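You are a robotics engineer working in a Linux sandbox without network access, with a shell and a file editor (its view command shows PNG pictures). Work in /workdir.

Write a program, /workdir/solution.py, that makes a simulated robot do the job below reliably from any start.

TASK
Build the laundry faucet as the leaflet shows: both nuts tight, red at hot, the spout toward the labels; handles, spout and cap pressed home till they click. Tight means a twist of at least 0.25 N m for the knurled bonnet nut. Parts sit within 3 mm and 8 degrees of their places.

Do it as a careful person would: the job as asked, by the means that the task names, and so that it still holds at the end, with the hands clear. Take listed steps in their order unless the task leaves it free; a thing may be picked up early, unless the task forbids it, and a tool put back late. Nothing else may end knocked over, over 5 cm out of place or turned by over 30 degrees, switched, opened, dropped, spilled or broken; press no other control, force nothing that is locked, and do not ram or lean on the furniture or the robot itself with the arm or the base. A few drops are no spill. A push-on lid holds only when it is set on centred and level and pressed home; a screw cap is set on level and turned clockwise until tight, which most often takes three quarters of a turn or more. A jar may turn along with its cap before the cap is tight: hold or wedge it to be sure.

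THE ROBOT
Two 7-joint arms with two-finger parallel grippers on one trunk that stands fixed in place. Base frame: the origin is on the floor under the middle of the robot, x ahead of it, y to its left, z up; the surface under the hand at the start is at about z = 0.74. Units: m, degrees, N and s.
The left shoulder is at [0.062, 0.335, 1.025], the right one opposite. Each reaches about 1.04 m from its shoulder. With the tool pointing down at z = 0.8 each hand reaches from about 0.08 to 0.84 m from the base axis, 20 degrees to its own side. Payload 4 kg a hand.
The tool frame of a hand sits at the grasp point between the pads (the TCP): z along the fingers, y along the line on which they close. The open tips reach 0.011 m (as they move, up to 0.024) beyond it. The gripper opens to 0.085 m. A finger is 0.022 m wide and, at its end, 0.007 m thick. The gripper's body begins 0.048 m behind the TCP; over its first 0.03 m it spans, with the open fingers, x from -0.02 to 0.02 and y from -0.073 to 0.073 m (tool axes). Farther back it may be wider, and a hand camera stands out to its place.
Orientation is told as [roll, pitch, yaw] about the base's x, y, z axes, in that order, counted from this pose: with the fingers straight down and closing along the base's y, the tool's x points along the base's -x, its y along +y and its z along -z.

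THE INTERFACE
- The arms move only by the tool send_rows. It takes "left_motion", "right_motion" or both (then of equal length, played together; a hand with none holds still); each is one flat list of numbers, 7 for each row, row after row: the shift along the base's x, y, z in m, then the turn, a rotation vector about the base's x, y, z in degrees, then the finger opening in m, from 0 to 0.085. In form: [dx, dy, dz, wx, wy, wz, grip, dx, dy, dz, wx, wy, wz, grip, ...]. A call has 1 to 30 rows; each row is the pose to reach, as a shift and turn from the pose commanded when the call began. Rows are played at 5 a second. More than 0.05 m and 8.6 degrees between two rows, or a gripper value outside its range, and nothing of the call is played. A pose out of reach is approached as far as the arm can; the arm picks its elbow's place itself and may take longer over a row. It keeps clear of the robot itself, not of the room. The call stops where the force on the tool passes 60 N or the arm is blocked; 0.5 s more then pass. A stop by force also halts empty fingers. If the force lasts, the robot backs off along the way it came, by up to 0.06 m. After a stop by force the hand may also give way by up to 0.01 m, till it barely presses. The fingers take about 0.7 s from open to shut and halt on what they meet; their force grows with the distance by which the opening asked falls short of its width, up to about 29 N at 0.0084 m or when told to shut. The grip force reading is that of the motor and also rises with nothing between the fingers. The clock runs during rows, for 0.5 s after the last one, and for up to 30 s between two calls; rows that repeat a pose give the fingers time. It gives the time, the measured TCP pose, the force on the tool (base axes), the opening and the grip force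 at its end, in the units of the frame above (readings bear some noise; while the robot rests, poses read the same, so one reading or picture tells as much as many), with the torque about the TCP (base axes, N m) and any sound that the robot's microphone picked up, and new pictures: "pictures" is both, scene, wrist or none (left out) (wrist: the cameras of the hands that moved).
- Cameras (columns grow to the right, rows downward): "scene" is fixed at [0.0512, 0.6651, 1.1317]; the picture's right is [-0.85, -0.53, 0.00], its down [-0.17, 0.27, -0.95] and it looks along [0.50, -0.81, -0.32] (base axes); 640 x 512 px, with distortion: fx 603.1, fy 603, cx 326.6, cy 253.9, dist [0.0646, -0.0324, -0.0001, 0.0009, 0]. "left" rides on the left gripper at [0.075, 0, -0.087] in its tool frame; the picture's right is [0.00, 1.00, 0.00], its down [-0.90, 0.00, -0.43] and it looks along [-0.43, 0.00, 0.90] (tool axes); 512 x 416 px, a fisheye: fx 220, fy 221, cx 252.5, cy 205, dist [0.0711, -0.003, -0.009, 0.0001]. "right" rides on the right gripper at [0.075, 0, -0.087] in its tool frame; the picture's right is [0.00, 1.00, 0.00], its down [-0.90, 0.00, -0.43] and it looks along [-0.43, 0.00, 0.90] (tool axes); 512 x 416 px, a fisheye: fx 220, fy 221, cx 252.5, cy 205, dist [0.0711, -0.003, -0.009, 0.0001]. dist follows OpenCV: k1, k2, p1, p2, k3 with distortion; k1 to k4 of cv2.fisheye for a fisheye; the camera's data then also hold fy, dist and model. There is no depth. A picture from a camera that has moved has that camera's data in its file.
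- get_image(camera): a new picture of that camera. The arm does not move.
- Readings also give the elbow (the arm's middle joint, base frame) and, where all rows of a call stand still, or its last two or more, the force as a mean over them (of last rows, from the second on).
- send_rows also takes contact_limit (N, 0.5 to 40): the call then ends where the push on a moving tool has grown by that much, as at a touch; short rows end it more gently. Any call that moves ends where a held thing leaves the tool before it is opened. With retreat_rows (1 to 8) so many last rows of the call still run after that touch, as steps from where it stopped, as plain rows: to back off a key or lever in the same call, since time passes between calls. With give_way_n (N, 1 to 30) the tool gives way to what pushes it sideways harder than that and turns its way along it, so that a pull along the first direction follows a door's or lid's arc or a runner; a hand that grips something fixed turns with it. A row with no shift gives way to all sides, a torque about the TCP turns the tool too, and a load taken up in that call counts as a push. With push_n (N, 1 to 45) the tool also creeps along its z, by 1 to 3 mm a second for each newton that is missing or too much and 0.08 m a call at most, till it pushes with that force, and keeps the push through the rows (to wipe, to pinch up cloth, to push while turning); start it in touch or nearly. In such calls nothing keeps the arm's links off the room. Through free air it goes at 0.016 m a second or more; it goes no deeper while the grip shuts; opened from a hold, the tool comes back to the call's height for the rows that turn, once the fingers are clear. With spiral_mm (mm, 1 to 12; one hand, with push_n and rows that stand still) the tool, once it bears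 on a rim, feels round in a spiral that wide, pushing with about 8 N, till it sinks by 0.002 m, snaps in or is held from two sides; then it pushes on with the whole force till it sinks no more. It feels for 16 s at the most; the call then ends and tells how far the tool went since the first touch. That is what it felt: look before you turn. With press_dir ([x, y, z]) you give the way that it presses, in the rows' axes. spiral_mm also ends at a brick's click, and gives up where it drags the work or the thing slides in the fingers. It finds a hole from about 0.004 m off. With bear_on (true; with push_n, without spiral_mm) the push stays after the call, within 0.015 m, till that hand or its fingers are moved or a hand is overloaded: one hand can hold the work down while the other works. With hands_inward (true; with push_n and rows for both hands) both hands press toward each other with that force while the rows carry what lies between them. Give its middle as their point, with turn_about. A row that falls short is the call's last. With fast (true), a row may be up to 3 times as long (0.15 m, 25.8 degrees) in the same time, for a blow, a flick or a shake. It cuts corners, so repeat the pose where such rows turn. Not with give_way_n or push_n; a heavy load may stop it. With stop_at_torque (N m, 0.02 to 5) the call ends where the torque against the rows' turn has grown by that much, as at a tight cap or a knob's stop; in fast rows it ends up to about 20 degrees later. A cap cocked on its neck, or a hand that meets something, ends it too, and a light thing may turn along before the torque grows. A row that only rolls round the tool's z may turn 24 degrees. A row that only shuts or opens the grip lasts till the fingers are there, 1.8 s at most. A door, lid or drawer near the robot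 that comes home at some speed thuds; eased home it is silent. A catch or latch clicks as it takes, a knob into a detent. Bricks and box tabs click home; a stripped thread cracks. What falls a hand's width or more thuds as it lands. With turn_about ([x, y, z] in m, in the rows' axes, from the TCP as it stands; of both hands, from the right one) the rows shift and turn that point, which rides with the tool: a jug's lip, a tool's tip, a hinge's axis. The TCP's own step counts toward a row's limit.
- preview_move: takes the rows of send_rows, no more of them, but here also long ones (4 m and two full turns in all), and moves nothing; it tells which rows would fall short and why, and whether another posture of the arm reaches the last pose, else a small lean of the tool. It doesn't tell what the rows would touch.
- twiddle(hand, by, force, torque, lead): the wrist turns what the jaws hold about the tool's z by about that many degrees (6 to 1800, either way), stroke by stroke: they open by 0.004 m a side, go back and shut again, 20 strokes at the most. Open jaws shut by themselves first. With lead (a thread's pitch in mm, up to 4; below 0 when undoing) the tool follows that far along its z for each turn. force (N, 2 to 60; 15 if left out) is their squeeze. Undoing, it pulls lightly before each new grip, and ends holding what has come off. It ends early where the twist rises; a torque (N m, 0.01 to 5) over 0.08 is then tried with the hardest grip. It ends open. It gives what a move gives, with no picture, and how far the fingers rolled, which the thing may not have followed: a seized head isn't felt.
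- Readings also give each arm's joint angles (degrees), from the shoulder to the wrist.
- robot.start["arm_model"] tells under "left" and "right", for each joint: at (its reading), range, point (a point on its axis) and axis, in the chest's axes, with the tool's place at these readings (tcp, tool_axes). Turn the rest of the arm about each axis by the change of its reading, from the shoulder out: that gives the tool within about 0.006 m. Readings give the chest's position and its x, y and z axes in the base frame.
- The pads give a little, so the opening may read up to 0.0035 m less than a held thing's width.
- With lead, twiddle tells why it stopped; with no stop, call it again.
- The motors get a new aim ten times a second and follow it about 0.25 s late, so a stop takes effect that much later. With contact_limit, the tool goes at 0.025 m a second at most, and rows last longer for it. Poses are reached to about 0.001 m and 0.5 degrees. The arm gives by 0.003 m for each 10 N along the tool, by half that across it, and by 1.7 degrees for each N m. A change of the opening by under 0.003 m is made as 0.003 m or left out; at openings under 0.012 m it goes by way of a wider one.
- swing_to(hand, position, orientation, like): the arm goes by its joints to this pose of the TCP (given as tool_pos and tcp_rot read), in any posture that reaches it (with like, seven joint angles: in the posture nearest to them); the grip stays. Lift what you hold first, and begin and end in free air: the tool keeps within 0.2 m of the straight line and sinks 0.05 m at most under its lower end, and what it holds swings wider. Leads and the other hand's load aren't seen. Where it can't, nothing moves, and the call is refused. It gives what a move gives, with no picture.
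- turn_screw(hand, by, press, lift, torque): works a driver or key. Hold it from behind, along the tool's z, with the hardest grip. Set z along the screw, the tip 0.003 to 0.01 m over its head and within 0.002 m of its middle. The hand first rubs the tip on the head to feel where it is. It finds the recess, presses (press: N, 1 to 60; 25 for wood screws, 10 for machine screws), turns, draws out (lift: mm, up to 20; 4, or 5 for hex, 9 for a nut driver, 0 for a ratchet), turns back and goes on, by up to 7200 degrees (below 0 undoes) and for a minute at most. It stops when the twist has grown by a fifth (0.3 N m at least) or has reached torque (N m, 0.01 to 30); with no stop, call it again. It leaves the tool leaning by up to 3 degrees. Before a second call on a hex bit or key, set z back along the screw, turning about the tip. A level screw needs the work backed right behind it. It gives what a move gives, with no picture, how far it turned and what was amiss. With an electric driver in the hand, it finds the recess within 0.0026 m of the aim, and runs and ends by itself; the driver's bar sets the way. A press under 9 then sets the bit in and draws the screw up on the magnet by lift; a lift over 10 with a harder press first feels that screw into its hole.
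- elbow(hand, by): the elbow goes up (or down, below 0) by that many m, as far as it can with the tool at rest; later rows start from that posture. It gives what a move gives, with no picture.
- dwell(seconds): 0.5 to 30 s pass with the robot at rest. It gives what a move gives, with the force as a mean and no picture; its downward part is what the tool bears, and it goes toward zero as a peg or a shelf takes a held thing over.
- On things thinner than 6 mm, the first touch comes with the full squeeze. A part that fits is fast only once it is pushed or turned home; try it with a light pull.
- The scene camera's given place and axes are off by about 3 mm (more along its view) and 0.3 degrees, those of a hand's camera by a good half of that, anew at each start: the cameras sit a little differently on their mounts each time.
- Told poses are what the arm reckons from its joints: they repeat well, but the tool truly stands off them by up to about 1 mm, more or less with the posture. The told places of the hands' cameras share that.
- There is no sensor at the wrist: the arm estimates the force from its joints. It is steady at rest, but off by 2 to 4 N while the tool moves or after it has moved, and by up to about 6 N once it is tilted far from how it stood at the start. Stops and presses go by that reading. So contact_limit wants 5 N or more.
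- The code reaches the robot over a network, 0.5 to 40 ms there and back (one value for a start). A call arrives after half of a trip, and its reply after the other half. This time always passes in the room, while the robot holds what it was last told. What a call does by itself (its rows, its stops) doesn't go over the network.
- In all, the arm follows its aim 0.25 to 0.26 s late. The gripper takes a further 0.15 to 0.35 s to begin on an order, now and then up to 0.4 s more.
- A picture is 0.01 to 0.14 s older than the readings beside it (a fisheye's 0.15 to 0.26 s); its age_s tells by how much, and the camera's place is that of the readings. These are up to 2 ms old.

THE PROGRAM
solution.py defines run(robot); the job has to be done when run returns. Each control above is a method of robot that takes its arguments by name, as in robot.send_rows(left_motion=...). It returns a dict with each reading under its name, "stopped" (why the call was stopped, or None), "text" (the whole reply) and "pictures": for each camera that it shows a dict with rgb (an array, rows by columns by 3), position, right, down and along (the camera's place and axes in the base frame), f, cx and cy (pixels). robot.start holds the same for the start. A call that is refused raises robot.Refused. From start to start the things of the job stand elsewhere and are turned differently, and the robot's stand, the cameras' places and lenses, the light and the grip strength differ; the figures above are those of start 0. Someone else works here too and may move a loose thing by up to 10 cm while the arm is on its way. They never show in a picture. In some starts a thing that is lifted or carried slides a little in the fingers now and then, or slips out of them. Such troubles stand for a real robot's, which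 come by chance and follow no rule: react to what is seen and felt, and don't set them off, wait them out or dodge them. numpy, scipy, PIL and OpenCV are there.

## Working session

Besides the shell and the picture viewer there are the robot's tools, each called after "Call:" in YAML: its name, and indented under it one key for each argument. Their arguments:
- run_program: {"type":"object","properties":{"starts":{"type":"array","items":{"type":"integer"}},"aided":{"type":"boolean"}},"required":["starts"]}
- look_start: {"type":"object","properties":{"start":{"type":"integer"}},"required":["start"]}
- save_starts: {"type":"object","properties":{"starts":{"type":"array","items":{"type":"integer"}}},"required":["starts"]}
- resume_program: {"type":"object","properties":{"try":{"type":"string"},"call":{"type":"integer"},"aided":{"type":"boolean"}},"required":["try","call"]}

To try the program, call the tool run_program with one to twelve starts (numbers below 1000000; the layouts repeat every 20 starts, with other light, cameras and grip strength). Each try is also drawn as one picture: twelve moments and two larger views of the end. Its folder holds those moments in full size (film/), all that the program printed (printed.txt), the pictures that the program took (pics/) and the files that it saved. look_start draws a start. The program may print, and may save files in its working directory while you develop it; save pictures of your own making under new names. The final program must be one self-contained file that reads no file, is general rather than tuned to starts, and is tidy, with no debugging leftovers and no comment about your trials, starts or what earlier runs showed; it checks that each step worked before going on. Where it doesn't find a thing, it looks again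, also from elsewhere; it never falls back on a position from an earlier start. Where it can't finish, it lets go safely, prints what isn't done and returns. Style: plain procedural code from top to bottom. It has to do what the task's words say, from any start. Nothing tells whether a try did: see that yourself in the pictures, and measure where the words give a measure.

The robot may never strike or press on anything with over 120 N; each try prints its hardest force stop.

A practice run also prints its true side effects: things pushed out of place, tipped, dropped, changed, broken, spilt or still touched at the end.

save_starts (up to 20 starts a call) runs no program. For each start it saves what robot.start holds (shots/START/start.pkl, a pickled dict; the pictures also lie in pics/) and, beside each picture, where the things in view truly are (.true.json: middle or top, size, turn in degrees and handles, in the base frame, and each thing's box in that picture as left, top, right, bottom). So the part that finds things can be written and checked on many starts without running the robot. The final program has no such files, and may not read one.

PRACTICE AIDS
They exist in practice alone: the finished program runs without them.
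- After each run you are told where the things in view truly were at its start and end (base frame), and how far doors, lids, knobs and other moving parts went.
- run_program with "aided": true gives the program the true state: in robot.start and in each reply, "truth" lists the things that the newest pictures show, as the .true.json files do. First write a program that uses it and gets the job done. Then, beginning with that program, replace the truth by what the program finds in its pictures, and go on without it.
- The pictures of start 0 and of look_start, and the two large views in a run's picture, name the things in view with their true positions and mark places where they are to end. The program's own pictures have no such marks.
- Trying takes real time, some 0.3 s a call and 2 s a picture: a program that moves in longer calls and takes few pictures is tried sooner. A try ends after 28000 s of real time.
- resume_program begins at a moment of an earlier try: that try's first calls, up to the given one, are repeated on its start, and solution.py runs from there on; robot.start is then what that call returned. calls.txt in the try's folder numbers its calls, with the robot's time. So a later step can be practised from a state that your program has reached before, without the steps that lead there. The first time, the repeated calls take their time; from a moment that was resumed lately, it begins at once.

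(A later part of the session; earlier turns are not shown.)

```bash
cd /workdir; cat dev/p3.py
```

```text
# ---------------------------------------------------------------- moving the arms

def tool_axes(yaw, lean=0.0):
    """The tool's axes at this yaw, leaned from straight down about the line on which the fingers close."""
    return turn(UP * yaw) @ turn([0, lean, 0]) @ DOWN_POSE


def tip_length(opening):
    """How far the finger tips reach beyond the TCP at this opening."""
    return float(np.interp(opening, [0, 0.02, 0.04, 0.06, 0.085], [0.024, 0.0241, 0.0226, 0.0190, 0.0108]))


def reading(hand, name):
    return np.array(world["reply"][hand + "_" + name], float)


def measured_axes(hand):
    return Rotation.from_euler("xyz", reading(hand, "tcp_rot"), degrees=True).as_matrix() @ DOWN_POSE


def take_reply(hand, reply, exact):
    """Notes a reply and keeps the estimate of the commanded pose in step with the readings."""
    world["reply"], arm = reply, world[hand]
    position, axes = reading(hand, "tool_pos"), measured_axes(hand)
    heard = reply["text"].partition("heard:")[2].split("\n")[0]
    world["clicked"] = world["clicked"] or "snap" in heard or "click" in heard
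    if "on the row's line" in reply["text"]:
        arm["position"] = at(arm["position"], position[2])
    elif not exact or arm["free"] and np.linalg.norm(position - arm["position"]) > 0.003:
        arm["samples"] = 0
        arm["yaw"] += wrap(bearing(axes[:, 1]) - 90 - arm["yaw"])
        if arm["lean"]:
            arm["lean"] = float(np.degrees(np.arcsin(axes[2, 0])))
        arm["position"], arm["axes"] = position, axes
    elif arm["free"]:
        arm["samples"] = min(arm["samples"] + 1, 8)
        error = Rotation.from_matrix(axes @ arm["axes"].T).as_rotvec(degrees=True)
        arm["position"] = arm["position"] + (position - arm["position"]) / arm["samples"]
        arm["axes"] = turn(error / arm["samples"]) @ arm["axes"]
    return reply


def move(hand, position, yaw=None, grip=None, lean=None, step=0.045, rest=0, free=True, **options):
    """Moves the TCP in a straight line; a yaw, an opening or a lean that is left out stays as it is."""
    arm = world[hand]
    start, stance = arm["position"], np.array([arm["yaw"], arm["lean"]])
    swing = [arm["yaw"] if yaw is None else yaw, arm["lean"] if lean is None else lean] - stance
    arm["grip"], arm["free"] = arm["grip"] if grip is None else float(np.clip(grip, 0, 0.085)), free
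    count = max(1, int(np.ceil(max(np.linalg.norm(position - start) / step, np.linalg.norm(swing) / 7.8))))
    for shares in np.array_split(np.arange(1, count + 1) / count, int(np.ceil(count / 22))):
        rows = []
        for share in shares:
            point, angles = start + share * (position - start), stance + share * swing
            spin = Rotation.from_matrix(tool_axes(*angles) @ arm["axes"].T).as_rotvec(degrees=True)
            rows += [*(point - arm["position"]), *spin, arm["grip"]]
        rows += rows[-7:] * (rest if shares[-1] == 1 else 0)
        reply = world["robot"].send_rows(**{hand + "_motion": [float(v) for v in rows]}, pictures="none", **options)
        arm.update(position=point, yaw=angles[0], lean=angles[1], axes=tool_axes(*angles))
        take_reply(hand, reply, not reply["stopped"] and "push_n" not in options)
        log(hand, position, options)  #dbg
        if reply["stopped"]:
            break
    return reply


def set_grip(hand, opening):
    move(hand, world[hand]["position"], grip=opening, free=False)


def rise(hand, z):
    """Goes straight up to this height; says whether it got there."""
    position = world[hand]["position"]
    return position[2] > z - 0.002 or not move(hand, at(position, z), step=0.03)["stopped"]


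def cruise_height(hand):
    """A TCP height at which the fingers and their load pass over the faucet and all parts."""
    return max(0.83, *world["tops"].values()) + 0.022 + world[hand]["drop"]


def travel(hand, target, yaw, grip=None, rest=0):
    """Goes up, across and down to the target; says whether it got there."""
    cruise = cruise_height(hand)
    if not rise(hand, cruise):
        return False
    if target[2] < cruise - 0.001 and move(hand, at(target, cruise), yaw, grip)["stopped"]:
        return False
    return not move(hand, target, yaw, grip, step=0.045 if target[2] > cruise - 0.001 else 0.025, rest=rest)["stopped"]


def settle(hand, position):
    """Corrects the small sideways error with which the arm has reached a pose in free air."""
    error = at(position - reading(hand, "tool_pos"), 0)
    if np.linalg.norm(error) > 0.0005:
        move(hand, world[hand]["position"] + error, free=False)


def lower(hand, z, force=6.0, step=0.002):
    """Goes straight down to this height, or till the push has grown by the force; says whether it has."""
    return bool(move(hand, at(world[hand]["position"], z), step=step, free=False, contact_limit=force)["stopped"])


def unload(hand):
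    """Takes the load off a hand that is pushing down."""
    z = reading(hand, "tool_pos")[2]
    if z > world[hand]["position"][2] + 0.0005:
        move(hand, at(world[hand]["position"], z), free=False)


def press(hand, force):
    """Presses down on what the hand touches, then takes the load off."""
    unload(hand)
    lower(hand, world[hand]["position"][2] - 0.002 - 0.00075 * force, force)
    unload(hand)


def let_go(hand, opening):
    """Opens the fingers, makes sure that they have opened, and rises clear."""
    for _ in range(3):
        set_grip(hand, opening)
        if reading(hand, "width") > opening - 0.003:
            break
    world[hand].update(drop=tip_length(0), held=None)
    for _ in range(2):
        rise(hand, cruise_height(hand))


def look(hand):
    arm, picture = world[hand], world["robot"].get_image(camera=hand)["pictures"][hand]
    if arm["gains"] is None:
        arm["gains"] = white_balance(make_view(picture, arm["mount"], np.ones(3)))
    return make_view(picture, arm["mount"], arm["gains"])


def camera_over(point, z, yaw):
    """Where the TCP, at this height, has to be for the camera to stand straight over the point."""
    return at(point, z) + CAMERA_IN_TOOL[0] * heading(yaw)


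def handy_yaw(hand, yaw, period=360.0):
    """The yaw, among those a period apart, that leaves the wrist most room."""
    middle = 150.0 * SIDE[hand]
    return middle + wrap(yaw - middle, period)


def overlap(position, yaw, opening, but=None):
    """How far the fingers, the gripper and the camera at this pose would reach into things, summed."""
    half, tip = opening / 2, tip_length(opening)
    fingers = ((half, tip), (half + 0.008, tip), (half + 0.018, -0.005), (half + 0.028, -0.03), (0.073, -0.048))
    outline = [(x, side * y, z) for side in (-1, 1) for x in (-0.011, 0, 0.011) for y, z in fingers]
    outline += [(x, y, -0.055) for x in (0.03, 0.055, 0.08, 0.105) for y in (-0.025, 0, 0.025)]
    points = position + np.array(outline) @ tool_axes(yaw).T
    return float(np.maximum(room_heights(points, but) + 0.002 - points[:, 2], 0).sum())


def go_home(hand):
    """Swings the arm to its waiting place, in a posture that leaves the wrist room to turn."""
    robot, home, yaw = world["robot"], [0.40, 0.34 * SIDE[hand], 1.03], 90.0 * SIDE[hand]
    rise(hand, cruise_height(hand) + 0.06)
    try:
        reply = robot.swing_to(hand=hand, position=home, orientation=[0, 0, yaw], like=[0, 15, 0, 100, 0, 65, 90])
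    except robot.Refused:
        move(hand, np.array(home), yaw, lean=0.0)
        return
    world[hand].update(yaw=yaw, lean=0.0)
    take_reply(hand, reply, False)
    log(hand, world[hand]["position"], "home")  #dbg
import pickle  #dbg
np.set_printoptions(suppress=True, linewidth=200)  #dbg
def note(*a):  #dbg
    with open("log.txt", "a") as f: print(*a, file=f)  #dbg
def keep_shot(hand, reply):  #dbg
    world["shots"] = world.get("shots", 0) + 1  #dbg
    note("   shot", world["shots"], world.get("tag"))  #dbg
    pickle.dump((reply["pictures"][hand], world[hand]["mount"], world.get("tag"), hand, reading(hand, "tool_pos"), reading(hand, "tcp_rot"), reading(hand, "width"), reply.get("truth"), dict(gains=world[hand]["gains"], body=world["body"], held=world[hand]["held"], tops=dict(world["tops"]), done=list(world["done"]))), open("v%03d.pkl" % world["shots"], "wb"))  #dbg
def log(hand, position, options):  #dbg
    r = world["reply"]  #dbg
    extra = [l for l in r["text"].split("\n") if not l.startswith(("left", "right", "chest", "clock", "truth")) and l.strip()]  #dbg
    note("   t%.1f" % r["clock"], hand[0], np.round(reading(hand, "tool_pos") * 1e3, 1), "e", np.round((reading(hand, "tool_pos") - position) * 1e3, 1), r[hand + "_tcp_rot"], "F", r[hand + "_ft_force"], "w", r[hand + "_width"], r[hand + "_grasp_force"], options or "", " ".join(extra)[:330])  #dbg
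def look(hand):  #dbg
    arm, reply = world[hand], world["robot"].get_image(camera=hand)  #dbg
    if arm["gains"] is None: arm["gains"] = white_balance(make_view(reply["pictures"][hand], arm["mount"], np.ones(3))); note("gains", arm["gains"])  #dbg
    keep_shot(hand, reply)  #dbg
    return make_view(reply["pictures"][hand], arm["mount"], arm["gains"])  #dbg
```

```bash
cd /workdir; cat dev/p4.py
```

```text
# ---------------------------------------------------------------- finding things

def look_down(hand, point, z, yaw, grip=None):
    """Takes a picture with the camera straight over the point; None if the hand was stopped on its way."""
    return look(hand) if travel(hand, camera_over(point, z, yaw), yaw, grip, rest=2) else None


def locate_body(hand):
    """Looks for the faucet's body from one place over the table after another."""
    world["tag"] = "locate"  #dbg
    side = SIDE[hand]
    known = [] if world["body"] is None else [world["body"]]
    for x, y, *_ in known + [(0.5, 0.0), (0.5, -0.12 * side), (0.38, 0.05), (0.62, -0.05), (0.5, 0.2 * side)]:
        view = look_down(hand, (x, y - 0.04 * side), 1.0, 90.0 * side)
        body = view and find_body(view)
        if body is not None:
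            world["body"] = body
            return True
    return False


def calibrate(hand):
    """Measures how the hand's camera sits on its mount, by looking at the labels from four sides."""
    for attempt in range(3):
        if (attempt or world["body"] is None) and not locate_body(hand):
            continue
        world["tag"] = "calibrate"  #dbg
        pictures, point = [], body_point(world["body"], 0, -0.02, 0)
        for yaw, z in ((90, 0.93), (30, 0.85), (120, 0.85), (210, 0.85)):
            yaw *= SIDE[hand]
            move(hand, camera_over(point, z, yaw), yaw, 0.085, rest=2)
            pictures.append(look(hand)["picture"])
        body = find_body(make_view(pictures[0], np.zeros(6), world[hand]["gains"]))
        if body is not None:
            mount, body, good = fit_mount(pictures, world[hand]["gains"], body)
            if good:
                world[hand]["mount"], world["body"] = mount, body
                return True
    return False


def note_parts(hand, view):
    """Brings the list of loose parts up to date with what the view shows."""
    found = spot_parts(view, hand)
    world["loose"] = found + [old for old in world["loose"] if gap(old["foot"], view["origin"]) > 0.05 and
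                              all(gap(old["foot"], new["foot"]) > 0.02 for new in found)]
    note("  parts", [(i["name"], np.round(i["foot"], 3).tolist(), round(float(i["score"]), 2)) for i in found])  #dbg


def look_close(name, foot, yaw):
    """Looks at a supposed part from straight above; gives its exact place, or None if it isn't there."""
    world["tag"] = name + " close"  #dbg
    hand, z = PARTS[name]["hand"], 0.86
    while overlap(camera_over(foot, z - 0.008, yaw), yaw, open_width(name)) > 0:
        z += 0.01
    view = look_down(hand, foot, z, yaw, open_width(name))
    if view is None:
        return None
    note_parts(hand, view)
    foot = measure_part(view, name, foot, 0.009)
    if foot is None:
        return None
    item = {"name": name, "foot": foot, "tube": 0.0}
    if name == "spout":
        hub = foot + PARTS[name]["level"] * UP
        rough, clarity = tube_direction(view, hub, np.arange(0, 360, 2))
        item["tube"] = tube_direction(view, hub, rough + np.arange(-3, 3, 0.25))[0]
        note("  tube", item["tube"], clarity)  #dbg
        if clarity < 0.15:
            return None
    return item


def survey_spots(hand):
    """Places from over which this hand's camera sees its side of the table."""
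    return [np.clip(at(world["body"], 0) + [x, y * SIDE[hand], 0], [0.3, -0.42, 0], [0.72, 0.42, 0]) for x, y in
            ((0, 0.3), (0, 0.08), (0.1, 0.4), (-0.1, 0.36), (-0.14, 0.15), (0.12, 0.2), (-0.1, -0.05), (0, -0.14))]


def find_part(name, near):
    """Finds a part of this kind: where one was seen last, or else from one place over the table after another."""
    hand = PARTS[name]["hand"]
    for yaw in (90.0 * SIDE[hand], 170.0 * SIDE[hand]):
        tried = []
        for spot in [near] + survey_spots(hand):
            if spot is not None:
                world["tag"] = name + " survey"  #dbg
                view = look_down(hand, spot, 0.99, yaw)
                if view is not None:
                    note_parts(hand, view)
            for _ in range(4):
                left = [item for item in world["loose"] if item["name"] == name
                        and all(gap(item["foot"], foot) > 0.012 for foot in tried)]
                if not left:
                    break
                best = max(left, key=lambda item: item["score"] - (0 if near is None else 3 * gap(item["foot"], near)))
                tried.append(best["foot"])
                item = look_close(name, best["foot"], yaw)
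                if item is not None:
                    return item
    return None


# ---------------------------------------------------------------- picking up

def open_width(name):
    return 2 * max(PARTS[name]["radii"]) + 0.02


def grasp_yaw(item, position, attempt):
    """A yaw at which the fingers have room; they take the spout's hub in line with its tube."""
    name = item["name"]
    hand = PARTS[name]["hand"]
    middle = 165.0 * SIDE[hand]
    if name == "spout":
        swing = world["body"][2] - 90 - item["tube"]
        return min((middle + wrap(item["tube"] + angle - middle) for angle in (90, -90)),
                   key=lambda yaw: max(abs(yaw - middle), abs(wrap(yaw + swing - middle))))
    liked = (90, 90, 180, 135, 225)[attempt % 5]
    return SIDE[hand] * min(range(45, 271, 15), key=lambda yaw: abs(yaw - liked) * 2e-5 +
                            overlap(position, yaw * SIDE[hand], open_width(name), item["foot"]))


def held_foot(hand):
    """Where the foot of the held part is, if it hasn't slid in the fingers."""
    return reading(hand, "tool_pos") + world[hand]["axes"] @ world[hand]["held"]["offset"]


def holds(hand, width):
    """Whether the shut fingers have something of this width between them."""
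    return abs(reading(hand, "width") - width) < 0.003


def still_held(hand):
    return holds(hand, PARTS[world[hand]["held"]["name"]]["width"])


def pick_up(item, attempt, sure):
    """Grips the part and lifts it; says whether it is in the hand."""
    name, foot = item["name"], item["foot"]
    part, opening = PARTS[name], open_width(name)
    hand, drop = part["hand"], part["tips"] + tip_length(part["width"])
    grasp = foot + drop * UP
    yaw = grasp_yaw(item, grasp, attempt)
    if not travel(hand, foot + (part["height"] + 0.008 + tip_length(opening)) * UP, yaw, opening, rest=1):
        return False
    world["tag"] = name + " hover"  #dbg
    if not sure:
        centre, _, share = fit_ring(look(hand), foot + part["level"] * UP, part["radii"][0], 0.005, part["radii"][1:])
        note("  hover", name, np.round((centre - foot)[:2] * 1e3, 1), round(_ * 1e3, 2), round(share, 2))  #dbg
        if share < 0.3 or gap(centre, foot) > 0.003:
            return False
    settle(hand, grasp)
    if lower(hand, grasp[2], force=8, step=0.004):
        return False
    set_grip(hand, 0.0)
    offset = tool_axes(yaw).T @ (foot - reading(hand, "tool_pos")) * [1, 0, 1]
    world[hand].update(drop=drop, held={"name": name, "item": item, "gripped": offset, "offset": offset,
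                                        "tube": item["tube"] - yaw})
    world["tag"] = name + " lifted"; DEV and look(hand)  #dbg
    if not still_held(hand):
        let_go(hand, opening)
        return False
    if not (rise(hand, cruise_height(hand)) and still_held(hand)):
        put_back(hand)
        return False
    world["loose"] = [other for other in world["loose"] if gap(other["foot"], foot) > 0.02]
    world["vacated"].append(foot)
    return True


def dab_for_hole(hand, entered):
    """Dabs the held part down round the spot where it stopped, ever wider, till its foot sinks under this height."""
    touch = world[hand]["position"]
    for count in range(2, 26):
        note("  DAB", count - 2, np.round(held_foot(hand), 4))  #dbg
        if held_foot(hand)[2] < entered or not still_held(hand):
            return
        above = touch + 0.008 * UP + 0.0014 * np.sqrt(count) * heading(137.5 * count)
        rise(hand, above[2])
        move(hand, above)
        settle(hand, above)
        lower(hand, touch[2] - 0.025)
        unload(hand)


def put_back(hand):
    """Sets the held part down where it was taken from; says whether it stayed in the hand that long."""
    held = world[hand]["held"]
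    world["tag"] = "put back"  #dbg
    yaw = held["item"]["tube"] - held["tube"]
    goal = held["item"]["foot"] - tool_axes(yaw) @ held["offset"]
    there = still_held(hand) and travel(hand, goal + 0.035 * UP, yaw, rest=2) and still_held(hand)
    if there:
        settle(hand, goal)
        lower(hand, goal[2] - 0.006)
        unload(hand)
        if held["name"] == "spout":
            dab_for_hole(hand, held["item"]["foot"][2] + 0.012)
    world["near"] = reading(hand, "tool_pos")
    let_go(hand, open_width(held["name"]))
    return there


# ---------------------------------------------------------------- standing up a part that has fallen

def fallen_pose(name, point):
    """If this part lies or stands upside down here: its middle, a yaw at which to take it, and whether it lies."""
    part = PARTS[name]
    hand, height, width = part["hand"], part["height"], part["width"]
    world["tag"] = name + " fallen"  #dbg
    view = look_down(hand, point, cruise_height(hand), 90.0 * SIDE[hand])
    for foot, axis, sides in grey_blocks(view) if view else []:
        note("  block", np.round(foot, 4), round(axis), np.round(sides * 1e3, 1))  #dbg
        if gap(foot, point) > 0.03:
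            continue
        if abs(sides[0] - 1.12 * height) < 0.003 and sides[0] + 0.004 < sides[1] < width + 0.006:
            return foot + width / 2 * UP, SIDE[hand] * (100 + wrap(SIDE[hand] * axis - 100, 180)), True
        top, radius, share = fit_ring(view, foot + height * UP, part["radii"][0], 0.004)
        if share > 0.5 and abs(radius - part["radii"][0]) < 0.0008 and upside_down(view, name, top):
            return top - height / 2 * UP, 90.0 * SIDE[hand], False
    return None


def find_fallen(name):
    """Looks over the table for a part of this kind that has fallen over; gives its pose, or None."""
    hand, tried = PARTS[name]["hand"], []
    for spot in survey_spots(hand):
        world["tag"] = name + " fallen survey"  #dbg
        view = look_down(hand, spot, 0.99, 90.0 * SIDE[hand])
        for foot, _, _ in grey_blocks(view) if view else []:
            in_reach = gap(foot, SHOULDER * [1, SIDE[hand]]) < 0.76 and SIDE[hand] * (foot[1] - world["body"][1]) > -0.13
            if in_reach and all(gap(foot, other) > 0.02 for other in tried):
                tried.append(foot)
                pose = fallen_pose(name, foot)
                if pose is not None:
                    return pose
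    return None


def regrasp(name, middle, yaw, lying, spot, turning):
    """Carries a lying or standing part to the spot, turning it by a right angle if asked; says whether it is there."""
    part, opening = PARTS[name], 0.08 if lying else open_width(name)
    hand, leans = part["hand"], (-30, 60) if turning else (0, 0)
    away_from_floor = -heading(yaw) * turning if lying else UP
    pinch = middle + (0.0145 - part["height"] / 2) * away_from_floor
    take = pinch - (tip_length(part["width"]) - 0.006) * tool_axes(yaw, leans[0])[:, 2]
    resting = spot + (part["width"] if lying != turning else part["height"]) / 2 * UP
    leave = resting + tool_axes(90 * SIDE[hand], leans[1]) @ tool_axes(yaw, leans[0]).T @ (take - middle)
    high, there = cruise_height(hand), False
    rise(hand, high)
    move(hand, at(take, high), yaw, opening, leans[0])
    move(hand, take + 0.045 * UP, step=0.025, rest=1)
    if gap(reading(hand, "tool_pos"), take) < 0.004 and not lower(hand, take[2], force=8, step=0.004):
        set_grip(hand, 0.0)
        if holds(hand, part["width"]) and rise(hand, take[2] + 0.045):
            move(hand, leave + 0.045 * UP, 90 * SIDE[hand], lean=leans[1], rest=1)
            there = holds(hand, part["width"])
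    if there:
        lower(hand, leave[2] - 0.006, step=0.003)
        unload(hand)
    let_go(hand, opening)
    move(hand, world[hand]["position"], lean=0.0)
    return there


def stand_up(name):
    """Takes a fallen nut or handle to a free spot on its tray and turns it till it is upright; says if it found one."""
    hand, pose = PARTS[name]["hand"], find_fallen(name)
    note("FALLEN", pose)  #dbg
    if pose is None:
        return False
    spots = [np.mean(world["vacated"][:4], axis=0)] + world["vacated"][:4]
    spot = max(spots, key=lambda point: min([0.08] + [gap(point, item["foot"]) for item in world["loose"]]))
    world["near"] = spot
    for turning in (False, True, True, True):
        if not regrasp(name, *pose, spot, turning):
            break
        pose = fallen_pose(name, spot)
        note("POSE", pose)  #dbg
        if pose is None:
            break
    go_home(hand)
    return True


# ---------------------------------------------------------------- fitting

def working_yaw(hand):
    """A yaw with the fingers across the body, and a held spout pointing toward the labels."""
    held = world[hand]["held"]
    if held and held["name"] == "spout":
        return 165.0 * SIDE[hand] + wrap(world["body"][2] - 90 - held["tube"] - 165.0 * SIDE[hand])
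    return handy_yaw(hand, world["body"][2], 180)


def look_at_place(hand, place, higher=0.0):
    """Looks down on one of the body's places, and finds the body anew if it has been moved."""
    for least in (0.45, 0.25, 0.25):
        before = world["body"]
        view = look_down(hand, body_point(before, PLACES[place], 0, 0), cruise_height(hand) + higher, working_yaw(hand))
        if view is None:
            break
        found = find_body(view)
        body, share = fit_body(view, before if found is None else found)
        note("  body", np.round(body, 4), found is not None, round(share, 2))  #dbg
        if found is None and (share < least or gap(body, before) > 0.004):
            locate_body(hand)
            continue
        world["body"] = body
        if gap(body, before) < 0.008:
            return view
    return None


def grip_at(hand, place, z, width):
    """Shuts the fingers, with their tips at this height, on what stands at a place; says whether it has this width."""
    if look_at_place(hand, place) is None:
        return False
    over = body_point(world["body"], PLACES[place], 0, z + 0.027 + tip_length(width))
    if not travel(hand, over, working_yaw(hand), width + 0.02, rest=1):
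        return False
    settle(hand, over)
    if lower(hand, z + tip_length(width), force=8, step=0.004):
        return False
    set_grip(hand, 0.0)
    return holds(hand, width)


def grip_in_place(name, place):
    part = PARTS[name]
    return grip_at(part["hand"], place, part["rest"] + part["tips"], part["width"])


def draw_body_near(hand):
    """Slides the body a little, by its middle boss, toward an arm that would have to stretch for a valve."""
    way = max((SHOULDER * [1, side] - body_point(world["body"], along, 0, 0)[:2]
               for side in SIDE.values() for along in PLACES.values()), key=np.linalg.norm)
    goal = world["body"][:2] + way / np.linalg.norm(way) * np.clip(np.linalg.norm(way) - EASY_REACH, 0, 0.046)
    for _ in range(2):
        if gap(world["body"], goal) < 0.006:
            return
        if grip_at(hand, "middle", PLATE + 0.004, BOSS_WIDTH):
            for _ in range(2):
                short = at(goal - reading(hand, "tool_pos")[:2], 0)
                move(hand, world[hand]["position"] + short, step=0.004, rest=2, free=False)
            move(hand, reading(hand, "tool_pos"), rest=2, free=False)
        let_go(hand, BOSS_WIDTH + 0.02)
        locate_body(hand)


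def spout_error(view, foot):
    """By how many degrees the spout, with its foot here, points past the labels."""
    wanted = world["body"][2] - 90
    return tube_direction(view, foot + PARTS["spout"]["level"] * UP, wanted + np.arange(-18, 18.1, 0.5))[0] - wanted


def follow_slide(hand, view):
    """Notes where the spout's foot has gone if its top rim shows that it has slid, and so tipped, in the fingers."""
    held, axes = world[hand]["held"], world[hand]["axes"]
    foot, forward = reading(hand, "tool_pos") + axes @ held["gripped"], axes[:, 0]
    top = foot + PARTS["spout"]["level"] * UP
    centre, _, share = fit_ring(view, top + 0.003 * forward, 0.0113, 0.0035, (0.007,))
    slide = 1.35 * ((centre - top) @ forward - 0.001)
    note("  slide", round(slide * 1e3, 1), round(share, 2))  #dbg
    if share > 0.45 and slide > 0.0025:
        normals = np.array([turn(UP * angle) @ forward for angle in range(-16, 17, 4)])
        riser_end = foot + (RISER_END - slide) * UP + RISER_RADIUS * normals
        shifts, strength = find_edges(view, riser_end, normals, 0.007,
                                      lambda rgb: np.minimum(rgb[..., 2] - rgb[..., :2].min(axis=2), 0))
        tipped = 1.3 * np.median(shifts) if np.median(strength) > 0.35 else 0.0
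        sagged = 0.35 * slide * heading(world[hand]["yaw"] + held["tube"])
        held["offset"] = held["gripped"] + [tipped, 0, slide] - axes.T @ sagged
        note("  slid", np.round((held["offset"] - held["gripped"]) * 1e3, 1), np.round(np.median(strength), 1))  #dbg


def hover_over(name, place):
    """Brings the held part just over its place; says whether it got there."""
    hand, (radius, z), before = PARTS[name]["hand"], PARTS[name]["mark"], None
    for _ in range(4):
        world["tag"] = name + " aim"  #dbg
        view = look_at_place(hand, place, 0.015 if name == "spout" else 0.0)
        if view is None or not still_held(hand):
            return False
        if name == "spout":
            follow_slide(hand, view)
        target = body_point(world["body"], PLACES[place], 0, z)
        centre, found, share = fit_ring(view, target, radius, 0.002)
        note("  mark", np.round((centre - target)[:2] * 1e3, 2), round((found - radius) * 1e3, 2), round(share, 2))  #dbg
        if share > 0.6 and abs(found - radius) < 0.0006 and gap(centre, target) < 0.002:
            target = centre
        yaw = working_yaw(hand)
        hover = at(target, world["tops"][place] + 0.02) - tool_axes(yaw) @ world[hand]["held"]["offset"]
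        if not travel(hand, hover, yaw, rest=1):
            return False
        world["tag"] = name + " above"  #dbg
        view = look(hand)
        share = fit_body(view, world["body"], (0.0015,))[1]
        askew = spout_error(view, held_foot(hand)) if name == "spout" else 0.0
        note("  above", round(share, 2), np.round(target, 4), "askew %s" % askew if name == "spout" else "")  #dbg
        if abs(askew) > 2:
            world[hand]["held"]["tube"] += askew
        elif share > 0.12 or before is not None and gap(before, target) < 0.002:
            settle(hand, hover)
            return still_held(hand) and gap(reading(hand, "tool_pos"), hover) < 0.002
        before = target
    return False


def insert(name):
    """Lowers the held part into its place, feeling for the hole if it stops early; says whether it is in."""
    part = PARTS[name]
    hand = part["hand"]
    lower(hand, part["rest"] - 0.007 + world[hand]["drop"], step=0.0025)
    unload(hand)
    note("  FOOT", name, round(held_foot(hand)[2], 4), True)  #dbg
    if held_foot(hand)[2] > part["entered"] and still_held(hand) and not world["clicked"]:
        if name == "spout":
            dab_for_hole(hand, part["entered"])
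        else:
            move(hand, world[hand]["position"], rest=3, free=False, push_n=8, spiral_mm=3)
        note("  FOOT after spiral", name, round(held_foot(hand)[2], 4))  #dbg
    down = part["rest"] - 0.005 < held_foot(hand)[2] < part["entered"]
    return still_held(hand) and (down or world["clicked"] and name in CLICKING)


def twirl(hand, way):
    """Turns the nut for a few strokes, down (1) or up (-1); gives how far, and whether it took the torque."""
    reply = world["robot"].twiddle(hand=hand, by=1080 * way, force=15, torque=0.4 if way > 0 else 1.0, lead=1.5 * way)
    world[hand].update(yaw=SIDE[hand] * (165.0 - reply[hand + "_joint angles"][6]), grip=reply[hand + "_width"])
    take_reply(hand, reply, False)
    log(hand, world[hand]["position"], "twiddle")  #dbg
    note("  rolled", repr(reply.get("fingers rolled")))  #dbg
    return float(reply.get("fingers rolled", 0.0)), "rose to the torque" in reply["text"]


def tighten(place):
    """Screws the nut down till it is tight; one that jams in its first turns is undone and started afresh."""
    hand, turned = PARTS["nut"]["hand"], 0.0
    for _ in range(3):
        world["tag"] = "nut tighten"  #dbg
        tight = False
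        if grip_in_place("nut", place):
            for _ in range(3):
                rolled, tight = twirl(hand, 1)
                turned += rolled
                if tight:
                    break
        if tight and turned < 700:
            tight, turned = False, max(0.0, turned + twirl(hand, -1)[0])
        let_go(hand, open_width("nut"))
        if tight:
            return True
    return False


def press_from_above(name, place):
    """Presses a part home with the shut finger tips, till it clicks or is felt to be down."""
    hand, top = PARTS[name]["hand"], world["tops"][place] + tip_length(0)
    for force in (30, 38, 40) if name in CLICKING else (12, 20, 30):
        world["tag"] = name + " press"  #dbg
        if look_at_place(hand, place) is None:
            continue
        travel(hand, body_point(world["body"], PLACES[place], 0, top + 0.012), working_yaw(hand), 0.0)
        if lower(hand, top - 0.012):
            note("  TOP", name, round((reading(hand, "tool_pos")[2] - top) * 1e3, 1))  #dbg
            press(hand, force)
            note("  TOP", name, round((reading(hand, "tool_pos")[2] - top) * 1e3, 1))  #dbg
            down = -0.006 < reading(hand, "tool_pos")[2] - top < 0.0015
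            if world["clicked"] or down and (name in PUSH_FITS or force == 40):
                return True
    return False


def points_at_labels(hand):
    """Whether the fitted spout is seen to point toward the labels."""
    for higher in (0.0, 0.03, 0.06):
        world["tag"] = "spout direction"  #dbg
        view = look_at_place(hand, "middle", higher)
        note("  direction", view and spout_error(view, at(world["body"], PARTS["spout"]["home"])))  #dbg
        if view is not None and abs(spout_error(view, at(world["body"], PARTS["spout"]["home"]))) < 8:
            return True
    return False


def seen_in_place(name, place):
    """Whether the part shows at its place from above; a seat darkens its bore."""
    part = PARTS[name]
    world["tag"] = name + " check"  #dbg
    for higher in (0.0, 0.03):
        view = look_at_place(part["hand"], place, higher)
        if view is None:
            continue
        wanted = body_point(world["body"], PLACES[place], 0, part["home"] + part["level"])
        if name == "seat":
            brass = band_colour(view, at(wanted, VALVE_TOP), 0.0118, 0.0132)
            seen = band_colour(view, wanted, 0.001, 0.007).mean() < 0.39 * brass.mean()
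            note("  seat dark", round(band_colour(view, wanted, 0.001, 0.007).mean() / brass.mean(), 2))  #dbg
        else:
            centre, radius, share = fit_ring(view, wanted, part["radii"][0], 0.002, part["radii"][1:])
            seen = (share > 0.45 and gap(centre, wanted) < 0.0025 and abs(radius - part["radii"][0]) < 0.002
                    and (name in ("nut", "collar", "handle") or colours_fit(view, name, centre)))
            note("  check", name, np.round((centre - wanted)[:2] * 1e3, 1), round((radius - part["radii"][0]) * 1e3, 2), round(share, 2), seen)  #dbg
        if seen:
            return True
    return False


def fasten(name, place):
    """Makes fast a part that sits at its place; says whether it is."""
    if name == "nut":
        return tighten(place)
    if (name in PUSH_FITS or name in CLICKING and not world["clicked"]) and not press_from_above(name, place):
        return False
    return name != "spout" or points_at_labels(PARTS[name]["hand"])


def sits_in_place(name, place, inserted):
    """Whether the part is at its place: by sight if it was put there, else by its width between the fingers."""
    if name == "seat":
        return seen_in_place(name, place)
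    if inserted and seen_in_place(name, place):
        return True
    felt = grip_in_place(name, place)
    let_go(PARTS[name]["hand"], open_width(name))
    return felt


def fit_part(name, place):
    """Does one step of the leaflet; says whether it is done."""
    part = PARTS[name]
    hand, last, world["near"] = part["hand"], None, None
    for attempt in range(7):
        note("STEP", name, place, attempt)  #dbg
        item = find_part(name, world["near"])
        if item is None:
            if name in UNDERSIDE_BORES and stand_up(name):
                continue
            return False
        sure = last is not None and gap(last, item["foot"]) < 0.003
        last = world["near"] = item["foot"]
        if not pick_up(item, attempt, sure):
            continue
        world["clicked"] = False
        inserted = hover_over(name, place) and insert(name)
        if inserted:
            world["near"] = held_foot(hand)
            if part["force"] and not (name in CLICKING and world["clicked"]):
                press(hand, part["force"])
            if name == "spout" and not world["clicked"]:
                press(hand, 38)
            let_go(hand, open_width(name))
        elif put_back(hand) or gap(world["near"], body_point(world["body"], PLACES[place], 0, 0)) > 0.03:
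            continue
        below, world["tops"][place] = world["tops"][place], max(world["tops"][place], part["home"] + part["height"])
        if sits_in_place(name, place, inserted):
            return fasten(name, place)
        world["tops"][place] = below
    return False


def build():
    """Works through the leaflet, one hand at a time, and stops at a step that can't be done."""
    for hand in SIDE:
        go_home(hand)
    if not calibrate("right"):
        return
    go_home("right")
    if not calibrate("left"):
        return
    draw_body_near("left")
    busy = "left"
    for name, place in STEPS:
        if PARTS[name]["hand"] != busy:
            go_home(busy)
            busy = PARTS[name]["hand"]
        if not fit_part(name, place):
            return
        world["done"].append((name, place))


def withdraw():
    """Sets down what is still held and takes both hands clear."""
    for hand in SIDE:
        if world[hand]["held"]:
            put_back(hand)
        if reading(hand, "tool_pos")[2] < 1.02:
            go_home(hand)


def run(robot):
    world.update(robot=robot, reply=robot.start, body=None, loose=[], vacated=[], done=[], clicked=False, near=None,
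                 tops={"hot": VALVE_TOP, "middle": CENTRE_TOP, "cold": VALVE_TOP})
    for hand in SIDE:
        axes = measured_axes(hand)
        world[hand] = {"position": reading(hand, "tool_pos"), "axes": axes, "yaw": bearing(axes[:, 1]) - 90,
                       "lean": 0.0, "grip": 0.085, "samples": 0, "free": True, "mount": np.zeros(6), "gains": None,
                       "drop": tip_length(0), "held": None}
    if robot.start["clock"] > 5: globals()["build"] = resumed  #dbg
    for stage in (build, withdraw):
        try:
            stage()
        except robot.Refused as refusal:
            print("The robot refused a move:", refusal)
    missing = [f"{name} ({place})" for name, place in STEPS if (name, place) not in world["done"]]
    print("Not done: " + ", ".join(missing) if missing else "The faucet is built.")
DEV = True  #dbg
```

```bash
cd /workdir; ls runs | tail -30; cat dev/mkres.py; cat dev/h1.py; cat dev/h3.py; cat dev/summ.sh; cat dev/lg.sh; cat dev/t_x5.py; cat dev/hdr.py
```

```text
025_start242
026_start242
027_start174
028_start144
029_start144
030_start150
031_start512
031_start533
031_start554
031_start575
031_start596
031_start617
031_start638
031_start659
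031_start662
031_start684
031_start700
031_start728
032_start512
032_start617
032_start801
032_start823
032_start845
032_start866
032_start887
032_start909
032_start930
032_start951
032_start973
032_start996
# mkres.py RUN 'step name' place hookfile : embeds the program's state at that step of a logged run
import sys,glob,pickle,re,numpy as np
run,name,place,hook=sys.argv[1:5]
d=glob.glob('/workdir/runs/'+run+'*')[0]; L=open(d+'/log.txt').read()
i=L.index(f'STEP {name} {place} 0'); t=float(re.findall(r'^   t([\d.]+)',L[:i],re.M)[-1]); n=int(re.search(r'shot (\d+)',L[i:]).group(1))
st={}
for k in range(1,n+1):
    x=pickle.load(open(d+'/v%03d.pkl'%k,'rb')); st[x[3]]=(x[1].tolist(),np.array(x[8]['gains']).tolist())
vac=[]
for k in range(1,n):
    y=pickle.load(open(d+'/v%03d.pkl'%k,'rb'))
    if y[2] and 'lifted' in y[2]: vac.append([float(y[4][0]),float(y[4][1]),0.744])
calls=[l.split() for l in open(d+'/calls.txt') if l[0].isdigit()]
call=max(int(c[0]) for c in calls if float(c[1])<=t+0.11)
src=f'''def resumed():
    for hand,(m,g) in {st!r}.items():
        world[hand].update(mount=np.array(m), gains=np.array(g), yaw=SIDE[hand]*(165.0-world["reply"][hand+"_joint angles"][6]), grip=float(reading(hand,"width")))
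        take_reply(hand, dict(world["reply"], text=""), False)
    world.update(vacated=[np.array(v) for v in {vac!r}], body=np.array({x[8]['body'].tolist()!r}), tops={x[8]['tops']!r}, done={x[8]['done']!r})
'''+''.join('    '+l for l in open(hook))
open('/workdir/dev/p5.py','w').write(''.join(l+'  #dbg\n' for l in src.split('\n') if l.strip()))
print(d.split('/')[-1],'call',call,'t',t)
hand="right"
rng=np.random.default_rng(1)
for k,(size,where) in enumerate(((0.003,"body"),(0.005,"body"),(0.004,"stand"),(0.004,"body"),(0.006,"stand"))):
    item=find_part("spout",world["near"]); world["near"]=None if item is None else item["foot"]
    if item is None: print("no spout"); return
    print(k,"picked",pick_up(item,0,False)); err=size*heading(rng.uniform(0,360))
    if where=="stand":
        world[hand]["held"]["item"]["foot"]=item["foot"]+err; note("HOOK stand",err)
    else:
        print(" hover",hover_over("spout","middle")); move(hand,world[hand]["position"]+err); note("HOOK body",err)
        print(" inserted",err,insert("spout"),held_foot(hand),world["clicked"])
    put_back(hand); look(hand)
    print(" ",[(t["centre"],t["yaw"],t["tilt"]) for t in world["robot"].get_image(camera=hand)["truth"] if t["name"] in ("swing spout","faucet body")])
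print(fit_part("spout","middle"))
hand="left"
TN={"nut":"knurled bonnet nut","handle":"faucet handle"}
def tr(n): return [t for t in world["robot"].get_image(camera=hand)["truth"] if t["name"]==TN[n] and t["centre"][2]<0.8]
def show(tag,n): print("  ",tag,[(t["centre"],t["tilt"]) for t in tr(n)])
def carry(name,src,dst,yaw,lying):
    w=PARTS[name]["width"]; z=src[2]+0.017
    travel(hand,at(src,z+0.05),90,0.08); lower(hand,z,8,0.004); set_grip(hand,0.0); rise(hand,0.88); move(hand,at(dst,0.88),yaw); move(hand,at(dst,z+0.02)); lower(hand,z-0.012); unload(hand); let_go(hand,0.08)
def centre(name,near): return np.array(min(tr(name),key=lambda t:gap(t["centre"],near))["centre"])
spot=np.mean(world["vacated"][:4],axis=0)
look_down(hand,spot+[0.08,0,0],0.99,90); note_parts(hand,look(hand))
for name,turns,yaw,off in CASES:
    item=find_part(name,None); foot=item["foot"]; h=PARTS[name]["height"]
    world["loose"]=[o for o in world["loose"] if gap(o["foot"],foot)>0.02]
    regrasp(name,foot+h/2*UP,90,False,spot,False)
    regrasp(name,spot+h/2*UP,90,False,spot,True); look_down(hand,spot,0.9,90)
    if turns==2: regrasp(name,centre(name,spot),90,True,spot,True); look_down(hand,spot,0.9,90)
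    dst=foot+np.array(off+(0,)); carry(name,centre(name,spot),dst,yaw,turns==1); look_down(hand,dst,0.9,90); show("set "+name,name)
    note("HOOK",name,turns,yaw,dst)
    print("stand_up",stand_up(name)); look_down(hand,spot,0.95,90); show("after",name)
    got=find_part(name,world["near"]); print(" found",got and got["foot"])
    if got is None or gap(got["foot"],spot)>0.06: return
    regrasp(name,got["foot"]+h/2*UP,90,False,foot,False); look_down(hand,spot,0.99,90); note_parts(hand,look(hand))
#!/bin/bash
# unusual events of a batch
for d in /workdir/runs/$1*; do echo "== $(basename $d) $(tail -1 $d/printed.txt | cut -c1-200)"; grep -E "^STEP.* [1-9]$|spiral [a-z]|TOP|heard: [^s]|left the tool|direction|blocked|fell short|falls short|survey|locate" $d/log.txt | sed -E 's/^   t([0-9.]+) .*(heard: [a-z]+).*/  t\1 \2/; s/^   t([0-9.]+) . (\[[^]]*\]).*left the tool.*/  t\1 \2 LEFT/; s/shot [0-9]+ //' | grep -v "spout direction" | cut -c1-120 | uniq -c | sed 's/^ *1 //' | tr '\n' '|' | sed 's/  */ /g'; echo; done
#!/bin/bash
awk -v a="$2" -v b="$3" '/^   t[0-9]/{t=substr($1,2)+0} t>=a&&t<=b' /workdir/runs/$1/log.txt | grep -v -E "^  parts" | sed -E "s/stopped in row/S/; s/; the commanded pose.*//; s/the force on the tool changed by as much as was asked/TOUCH/; s/\([a-z]+ hand\): //; s/'contact_limit'/CL/; s/  +/ /g" | cut -c1-230
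exec(open('/workdir/dev/hdr.py').read())
from PIL import Image
run=sys.argv[1]; nums=[int(a) for a in sys.argv[2:]]
S={int(s['fn'][-7:-4]):s for s in shots(run)}
ims=[]
for n in nums:
    s=S[n]; im=np.asarray(s['picture']['rgb']).copy(); cv2.putText(im,f"{n} {s['tag']}",(5,15),0,.5,(255,255,0),1); ims.append(im)
    print(n,s['tag'],np.round(s['pos'],3),[(t['name'][-8:],t['centre'],t['tilt']) for t in s['truth'] or [] if t['tilt']>3 or 'handle' in t['name']])
while len(ims)%3: ims.append(ims[0]*0)
Image.fromarray(np.vstack([np.hstack(ims[i:i+3]) for i in range(0,len(ims),3)])).save('/workdir/dev/o.png')
import sys,time; sys.path.insert(0,'/workdir/dev')
from dv import *
def note(*a): 
    if globals().get('V'): print(*a)
exec(open('/workdir/dev/p1.py').read()); exec(open('/workdir/dev/p2.py').read())
TN={'rubber valve seat':'seat','valve cartridge':'cartridge','knurled bonnet nut':'nut','faucet handle':'handle','red index plug':'red plug','blue index plug':'blue plug','breaker float':'float','breaker cap':'cap','spout collar':'collar','swing spout':'spout'}
exec(open('/workdir/dev/p3.py').read().split('import pickle')[0])
def shots(run,tag=None):
    out=[]
    for fn in sorted(glob.glob(f'/workdir/runs/{run}*/v[0-9]*.pkl')):
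        x=pickle.load(open(fn,'rb'))
        if tag is None or (x[2] and tag in x[2]): out.append(dict(fn=fn,picture=x[0],mount=x[1],tag=x[2],hand=x[3],pos=x[4],rot=x[5],width=x[6],truth=x[7],**(x[8] if len(x)>8 else {})))
    return out
NT={v:k for k,v in TN.items()}
def view_of(s):
    g=s.get('gains')
    if g is None: g=np.ones(3)
    return make_view(s['picture'],s['mount'],g)
```

```bash
cd /workdir; d=$(ls -d runs/032_start951); awk '/STEP spout/,/STEP float/' $d/log.txt | cut -c1-330
```

```text
STEP spout middle 0
   t742.0 r [609.2 -49.6 910.8] e [ 0.5 -0.6 -0.2] [0.1, 0.2, 162.8] F [2.3, -1.4, -0.8] w 0.0 23.9  
   t746.1 r [ 708.9 -437.   911.6] e [1.1 1.2 0.6] [-0.1, 0.1, -89.9] F [2.7, -1.0, -1.1] w 0.044 0.1  
   t748.4 r [ 708.1 -438.2  860.3] e [ 0.3 -0.   0.3] [-0.1, 0.1, -90.0] F [2.4, -1.1, -1.3] w 0.044 0.1  
   shot 90 spout close
  parts [('spout', [0.707, -0.366, 0.744], 0.82), ('cap', [0.564, -0.27, 0.744], 0.91), ('cap', [0.713, -0.369, 0.744], 0.77)]
  measure spout [ 0.7077 -0.3668  0.828 ] d [-0.1 -3.6] dr -0.11 share 1.0 True
  tube 188.0 0.33731040358543396
   t749.7 r [ 708.3 -438.1  911.3] e [0.4 0.1 0.3] [-0.1, 0.1, -89.9] F [2.4, 0.3, -0.1] w 0.044 0.0  
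   t752.6 r [ 707.5 -400.7  910.5] e [ -0.2 -33.9  -0.5] [-0.1, 0.0, -179.9] F [2.1, -1.8, -0.8] w 0.044 0.1  
   t755.5 r [ 708.1 -367.3  912. ] e [ 0.4 -0.5  1. ] [-0.1, 0.1, 97.9] F [1.4, -0.1, -1.2] w 0.044 0.1  
   t756.8 r [ 708.  -366.8  857.7] e [ 0.3 -0.  -0.2] [0.0, 0.1, 98.1] F [1.1, -0.3, -1.4] w 0.044 0.1  
   shot 91 spout hover
  hover spout [ 0.6 -1.3] 7.56 0.67
   t758.6 r [ 707.6 -366.2  836.9] e [-0.2  0.6 -0.4] [0.0, 0.1, 98.1] F [1.4, 0.7, 0.1] w 0.044 0.1 {'contact_limit': 8} 
   t760.4 r [ 707.8 -366.3  838.1] e [0.  0.5 0.8] [-0.1, 0.1, 98.1] F [1.9, 1.0, 1.9] w 0.0241 29.1  
   shot 92 spout lifted
   t762.0 r [ 708.1 -367.2  979.9] e [ 0.3 -0.4 -0.4] [0.0, 0.1, 98.0] F [2.8, -1.1, -2.6] w 0.0241 28.8  
   t764.9 r [488.1 -12.1 995.4] e [-0.3 -0.   0.1] [-0.2, 0.0, 162.8] F [1.7, -0.5, -2.9] w 0.0241 28.5  
   shot 93 spout aim
  body [  0.5598  -0.0342 -16.8903] True 0.71
  slide 0.1 0.62
  mark [ 0.91 -1.09] 0.63 0.73
   t766.0 r [559.4 -33.7 980.4] e [0.1 0.3 0.1] [-0.2, -0.2, 163.0] F [1.9, -0.7, -2.8] w 0.0241 28.7  
   t767.4 r [559.1 -34.5 923.6] e [-0.2 -0.5  0. ] [-0.1, -0.1, 162.9] F [2.2, 0.5, -2.5] w 0.0241 28.7  
   shot 94 spout above
  above 0.55 [ 0.5598 -0.0342  0.808 ] askew -2.5
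   t768.4 r [559.  -34.3 980.6] e [-0.3 -0.2  0.3] [0.0, -0.1, 162.9] F [1.0, -1.0, -2.3] w 0.0241 28.3  
   t769.7 r [487.2 -15.6 995.3] e [ 0.1 -0.1 -0. ] [-0.1, -0.3, 165.5] F [1.3, 0.5, -3.0] w 0.0241 29.1  
   shot 95 spout aim
  body [  0.5597  -0.0342 -16.9974] True 0.72
  slide 6.9 0.72
  slid [ 1.8 -2.4  6.9] 0.7
  mark [ 0.17 -0.49] 0.25 0.49
   t770.8 r [557.1 -36.  979.3] e [ 0.1 -0.1 -1. ] [0.2, 0.0, 165.7] F [1.6, -0.8, -4.0] w 0.0241 28.8  
   t772.0 r [557.4 -36.1 930.3] e [ 0.4 -0.2 -0.2] [0.2, 0.1, 165.6] F [2.2, 0.4, -3.8] w 0.0241 28.7  
   shot 96 spout above
  above 0.53 [ 0.5597 -0.0342  0.808 ] askew -1.0
   t776.2 r [557.9 -35.7 894.4] e [ 0.9  0.2 14.4] [0.1, 0.1, 165.6] F [1.4, -0.8, -2.5] w 0.0241 28.8 {'contact_limit': 6.0} stopped in row 18 (right hand): the force on the tool changed by as much as was asked; the commanded pose now lies on the row's line, as far along as the tool got
  FOOT spout 0.7934 True
   t779.2 r [559.  -34.2 886.2] e [ 2.   1.7 14.8] [-0.2, 0.5, 165.8] F [1.3, -0.7, 17.5] w 0.0235 28.9 {'contact_limit': 28} heard: snap
   t779.9 r [559.  -34.2 886.2] e [2.  1.7 0. ] [-0.2, 0.4, 165.8] F [8.7, 3.2, -4.1] w 0.0235 29.1  
   t781.5 r [559.  -34.2 886.2] e [2.  1.7 0. ] [-0.2, 0.4, 165.8] F [2.9, -0.6, -2.6] w 0.044 0.1  
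   t782.4 r [557.  -35.8 910.6] e [-0.   0.1 -0.4] [0.1, 0.1, 165.3] F [3.5, -0.8, -1.0] w 0.044 0.1  
   t783.1 r [556.6 -36.2 921.8] e [-0.4 -0.3 -0.2] [0.1, 0.0, 165.3] F [3.0, -1.4, -1.0] w 0.044 0.1  
   t784.4 r [487.8 -12.6 921.9] e [-0.2 -0.4 -0.1] [0.1, -0.1, 163.1] F [1.5, -1.2, -1.9] w 0.044 0.0  
   shot 97 spout check
  body [  0.5594  -0.0341 -17.0725] True 0.9
  check spout [0.6 0. ] -0.04 1.0 True
   t785.7 r [487.7 -11.5 922. ] e [-0.   0.5  0. ] [0.1, -0.1, 163.1] F [1.8, -1.5, -1.4] w 0.044 0.1  
   shot 98 spout direction
  body [  0.5599  -0.0344 -17.0475] True 0.84
  direction -8.0
   t787.0 r [488.8 -12.4 952. ] e [ 0.6  0.  -0. ] [0.0, -0.1, 163.1] F [1.3, -1.9, -0.9] w 0.044 0.1  
   shot 99 spout direction
  body [  0.5592  -0.0341 -17.0187] True 0.82
  direction -8.0
   t788.3 r [487.4 -11.9 981.6] e [-0.1  0.2 -0.4] [-0.2, 0.1, 163.1] F [3.3, 0.2, -1.2] w 0.044 0.1  
   shot 100 spout direction
  body [  0.5596  -0.0343 -17.0653] True 0.78
  direction -7.5
STEP float middle 0
```

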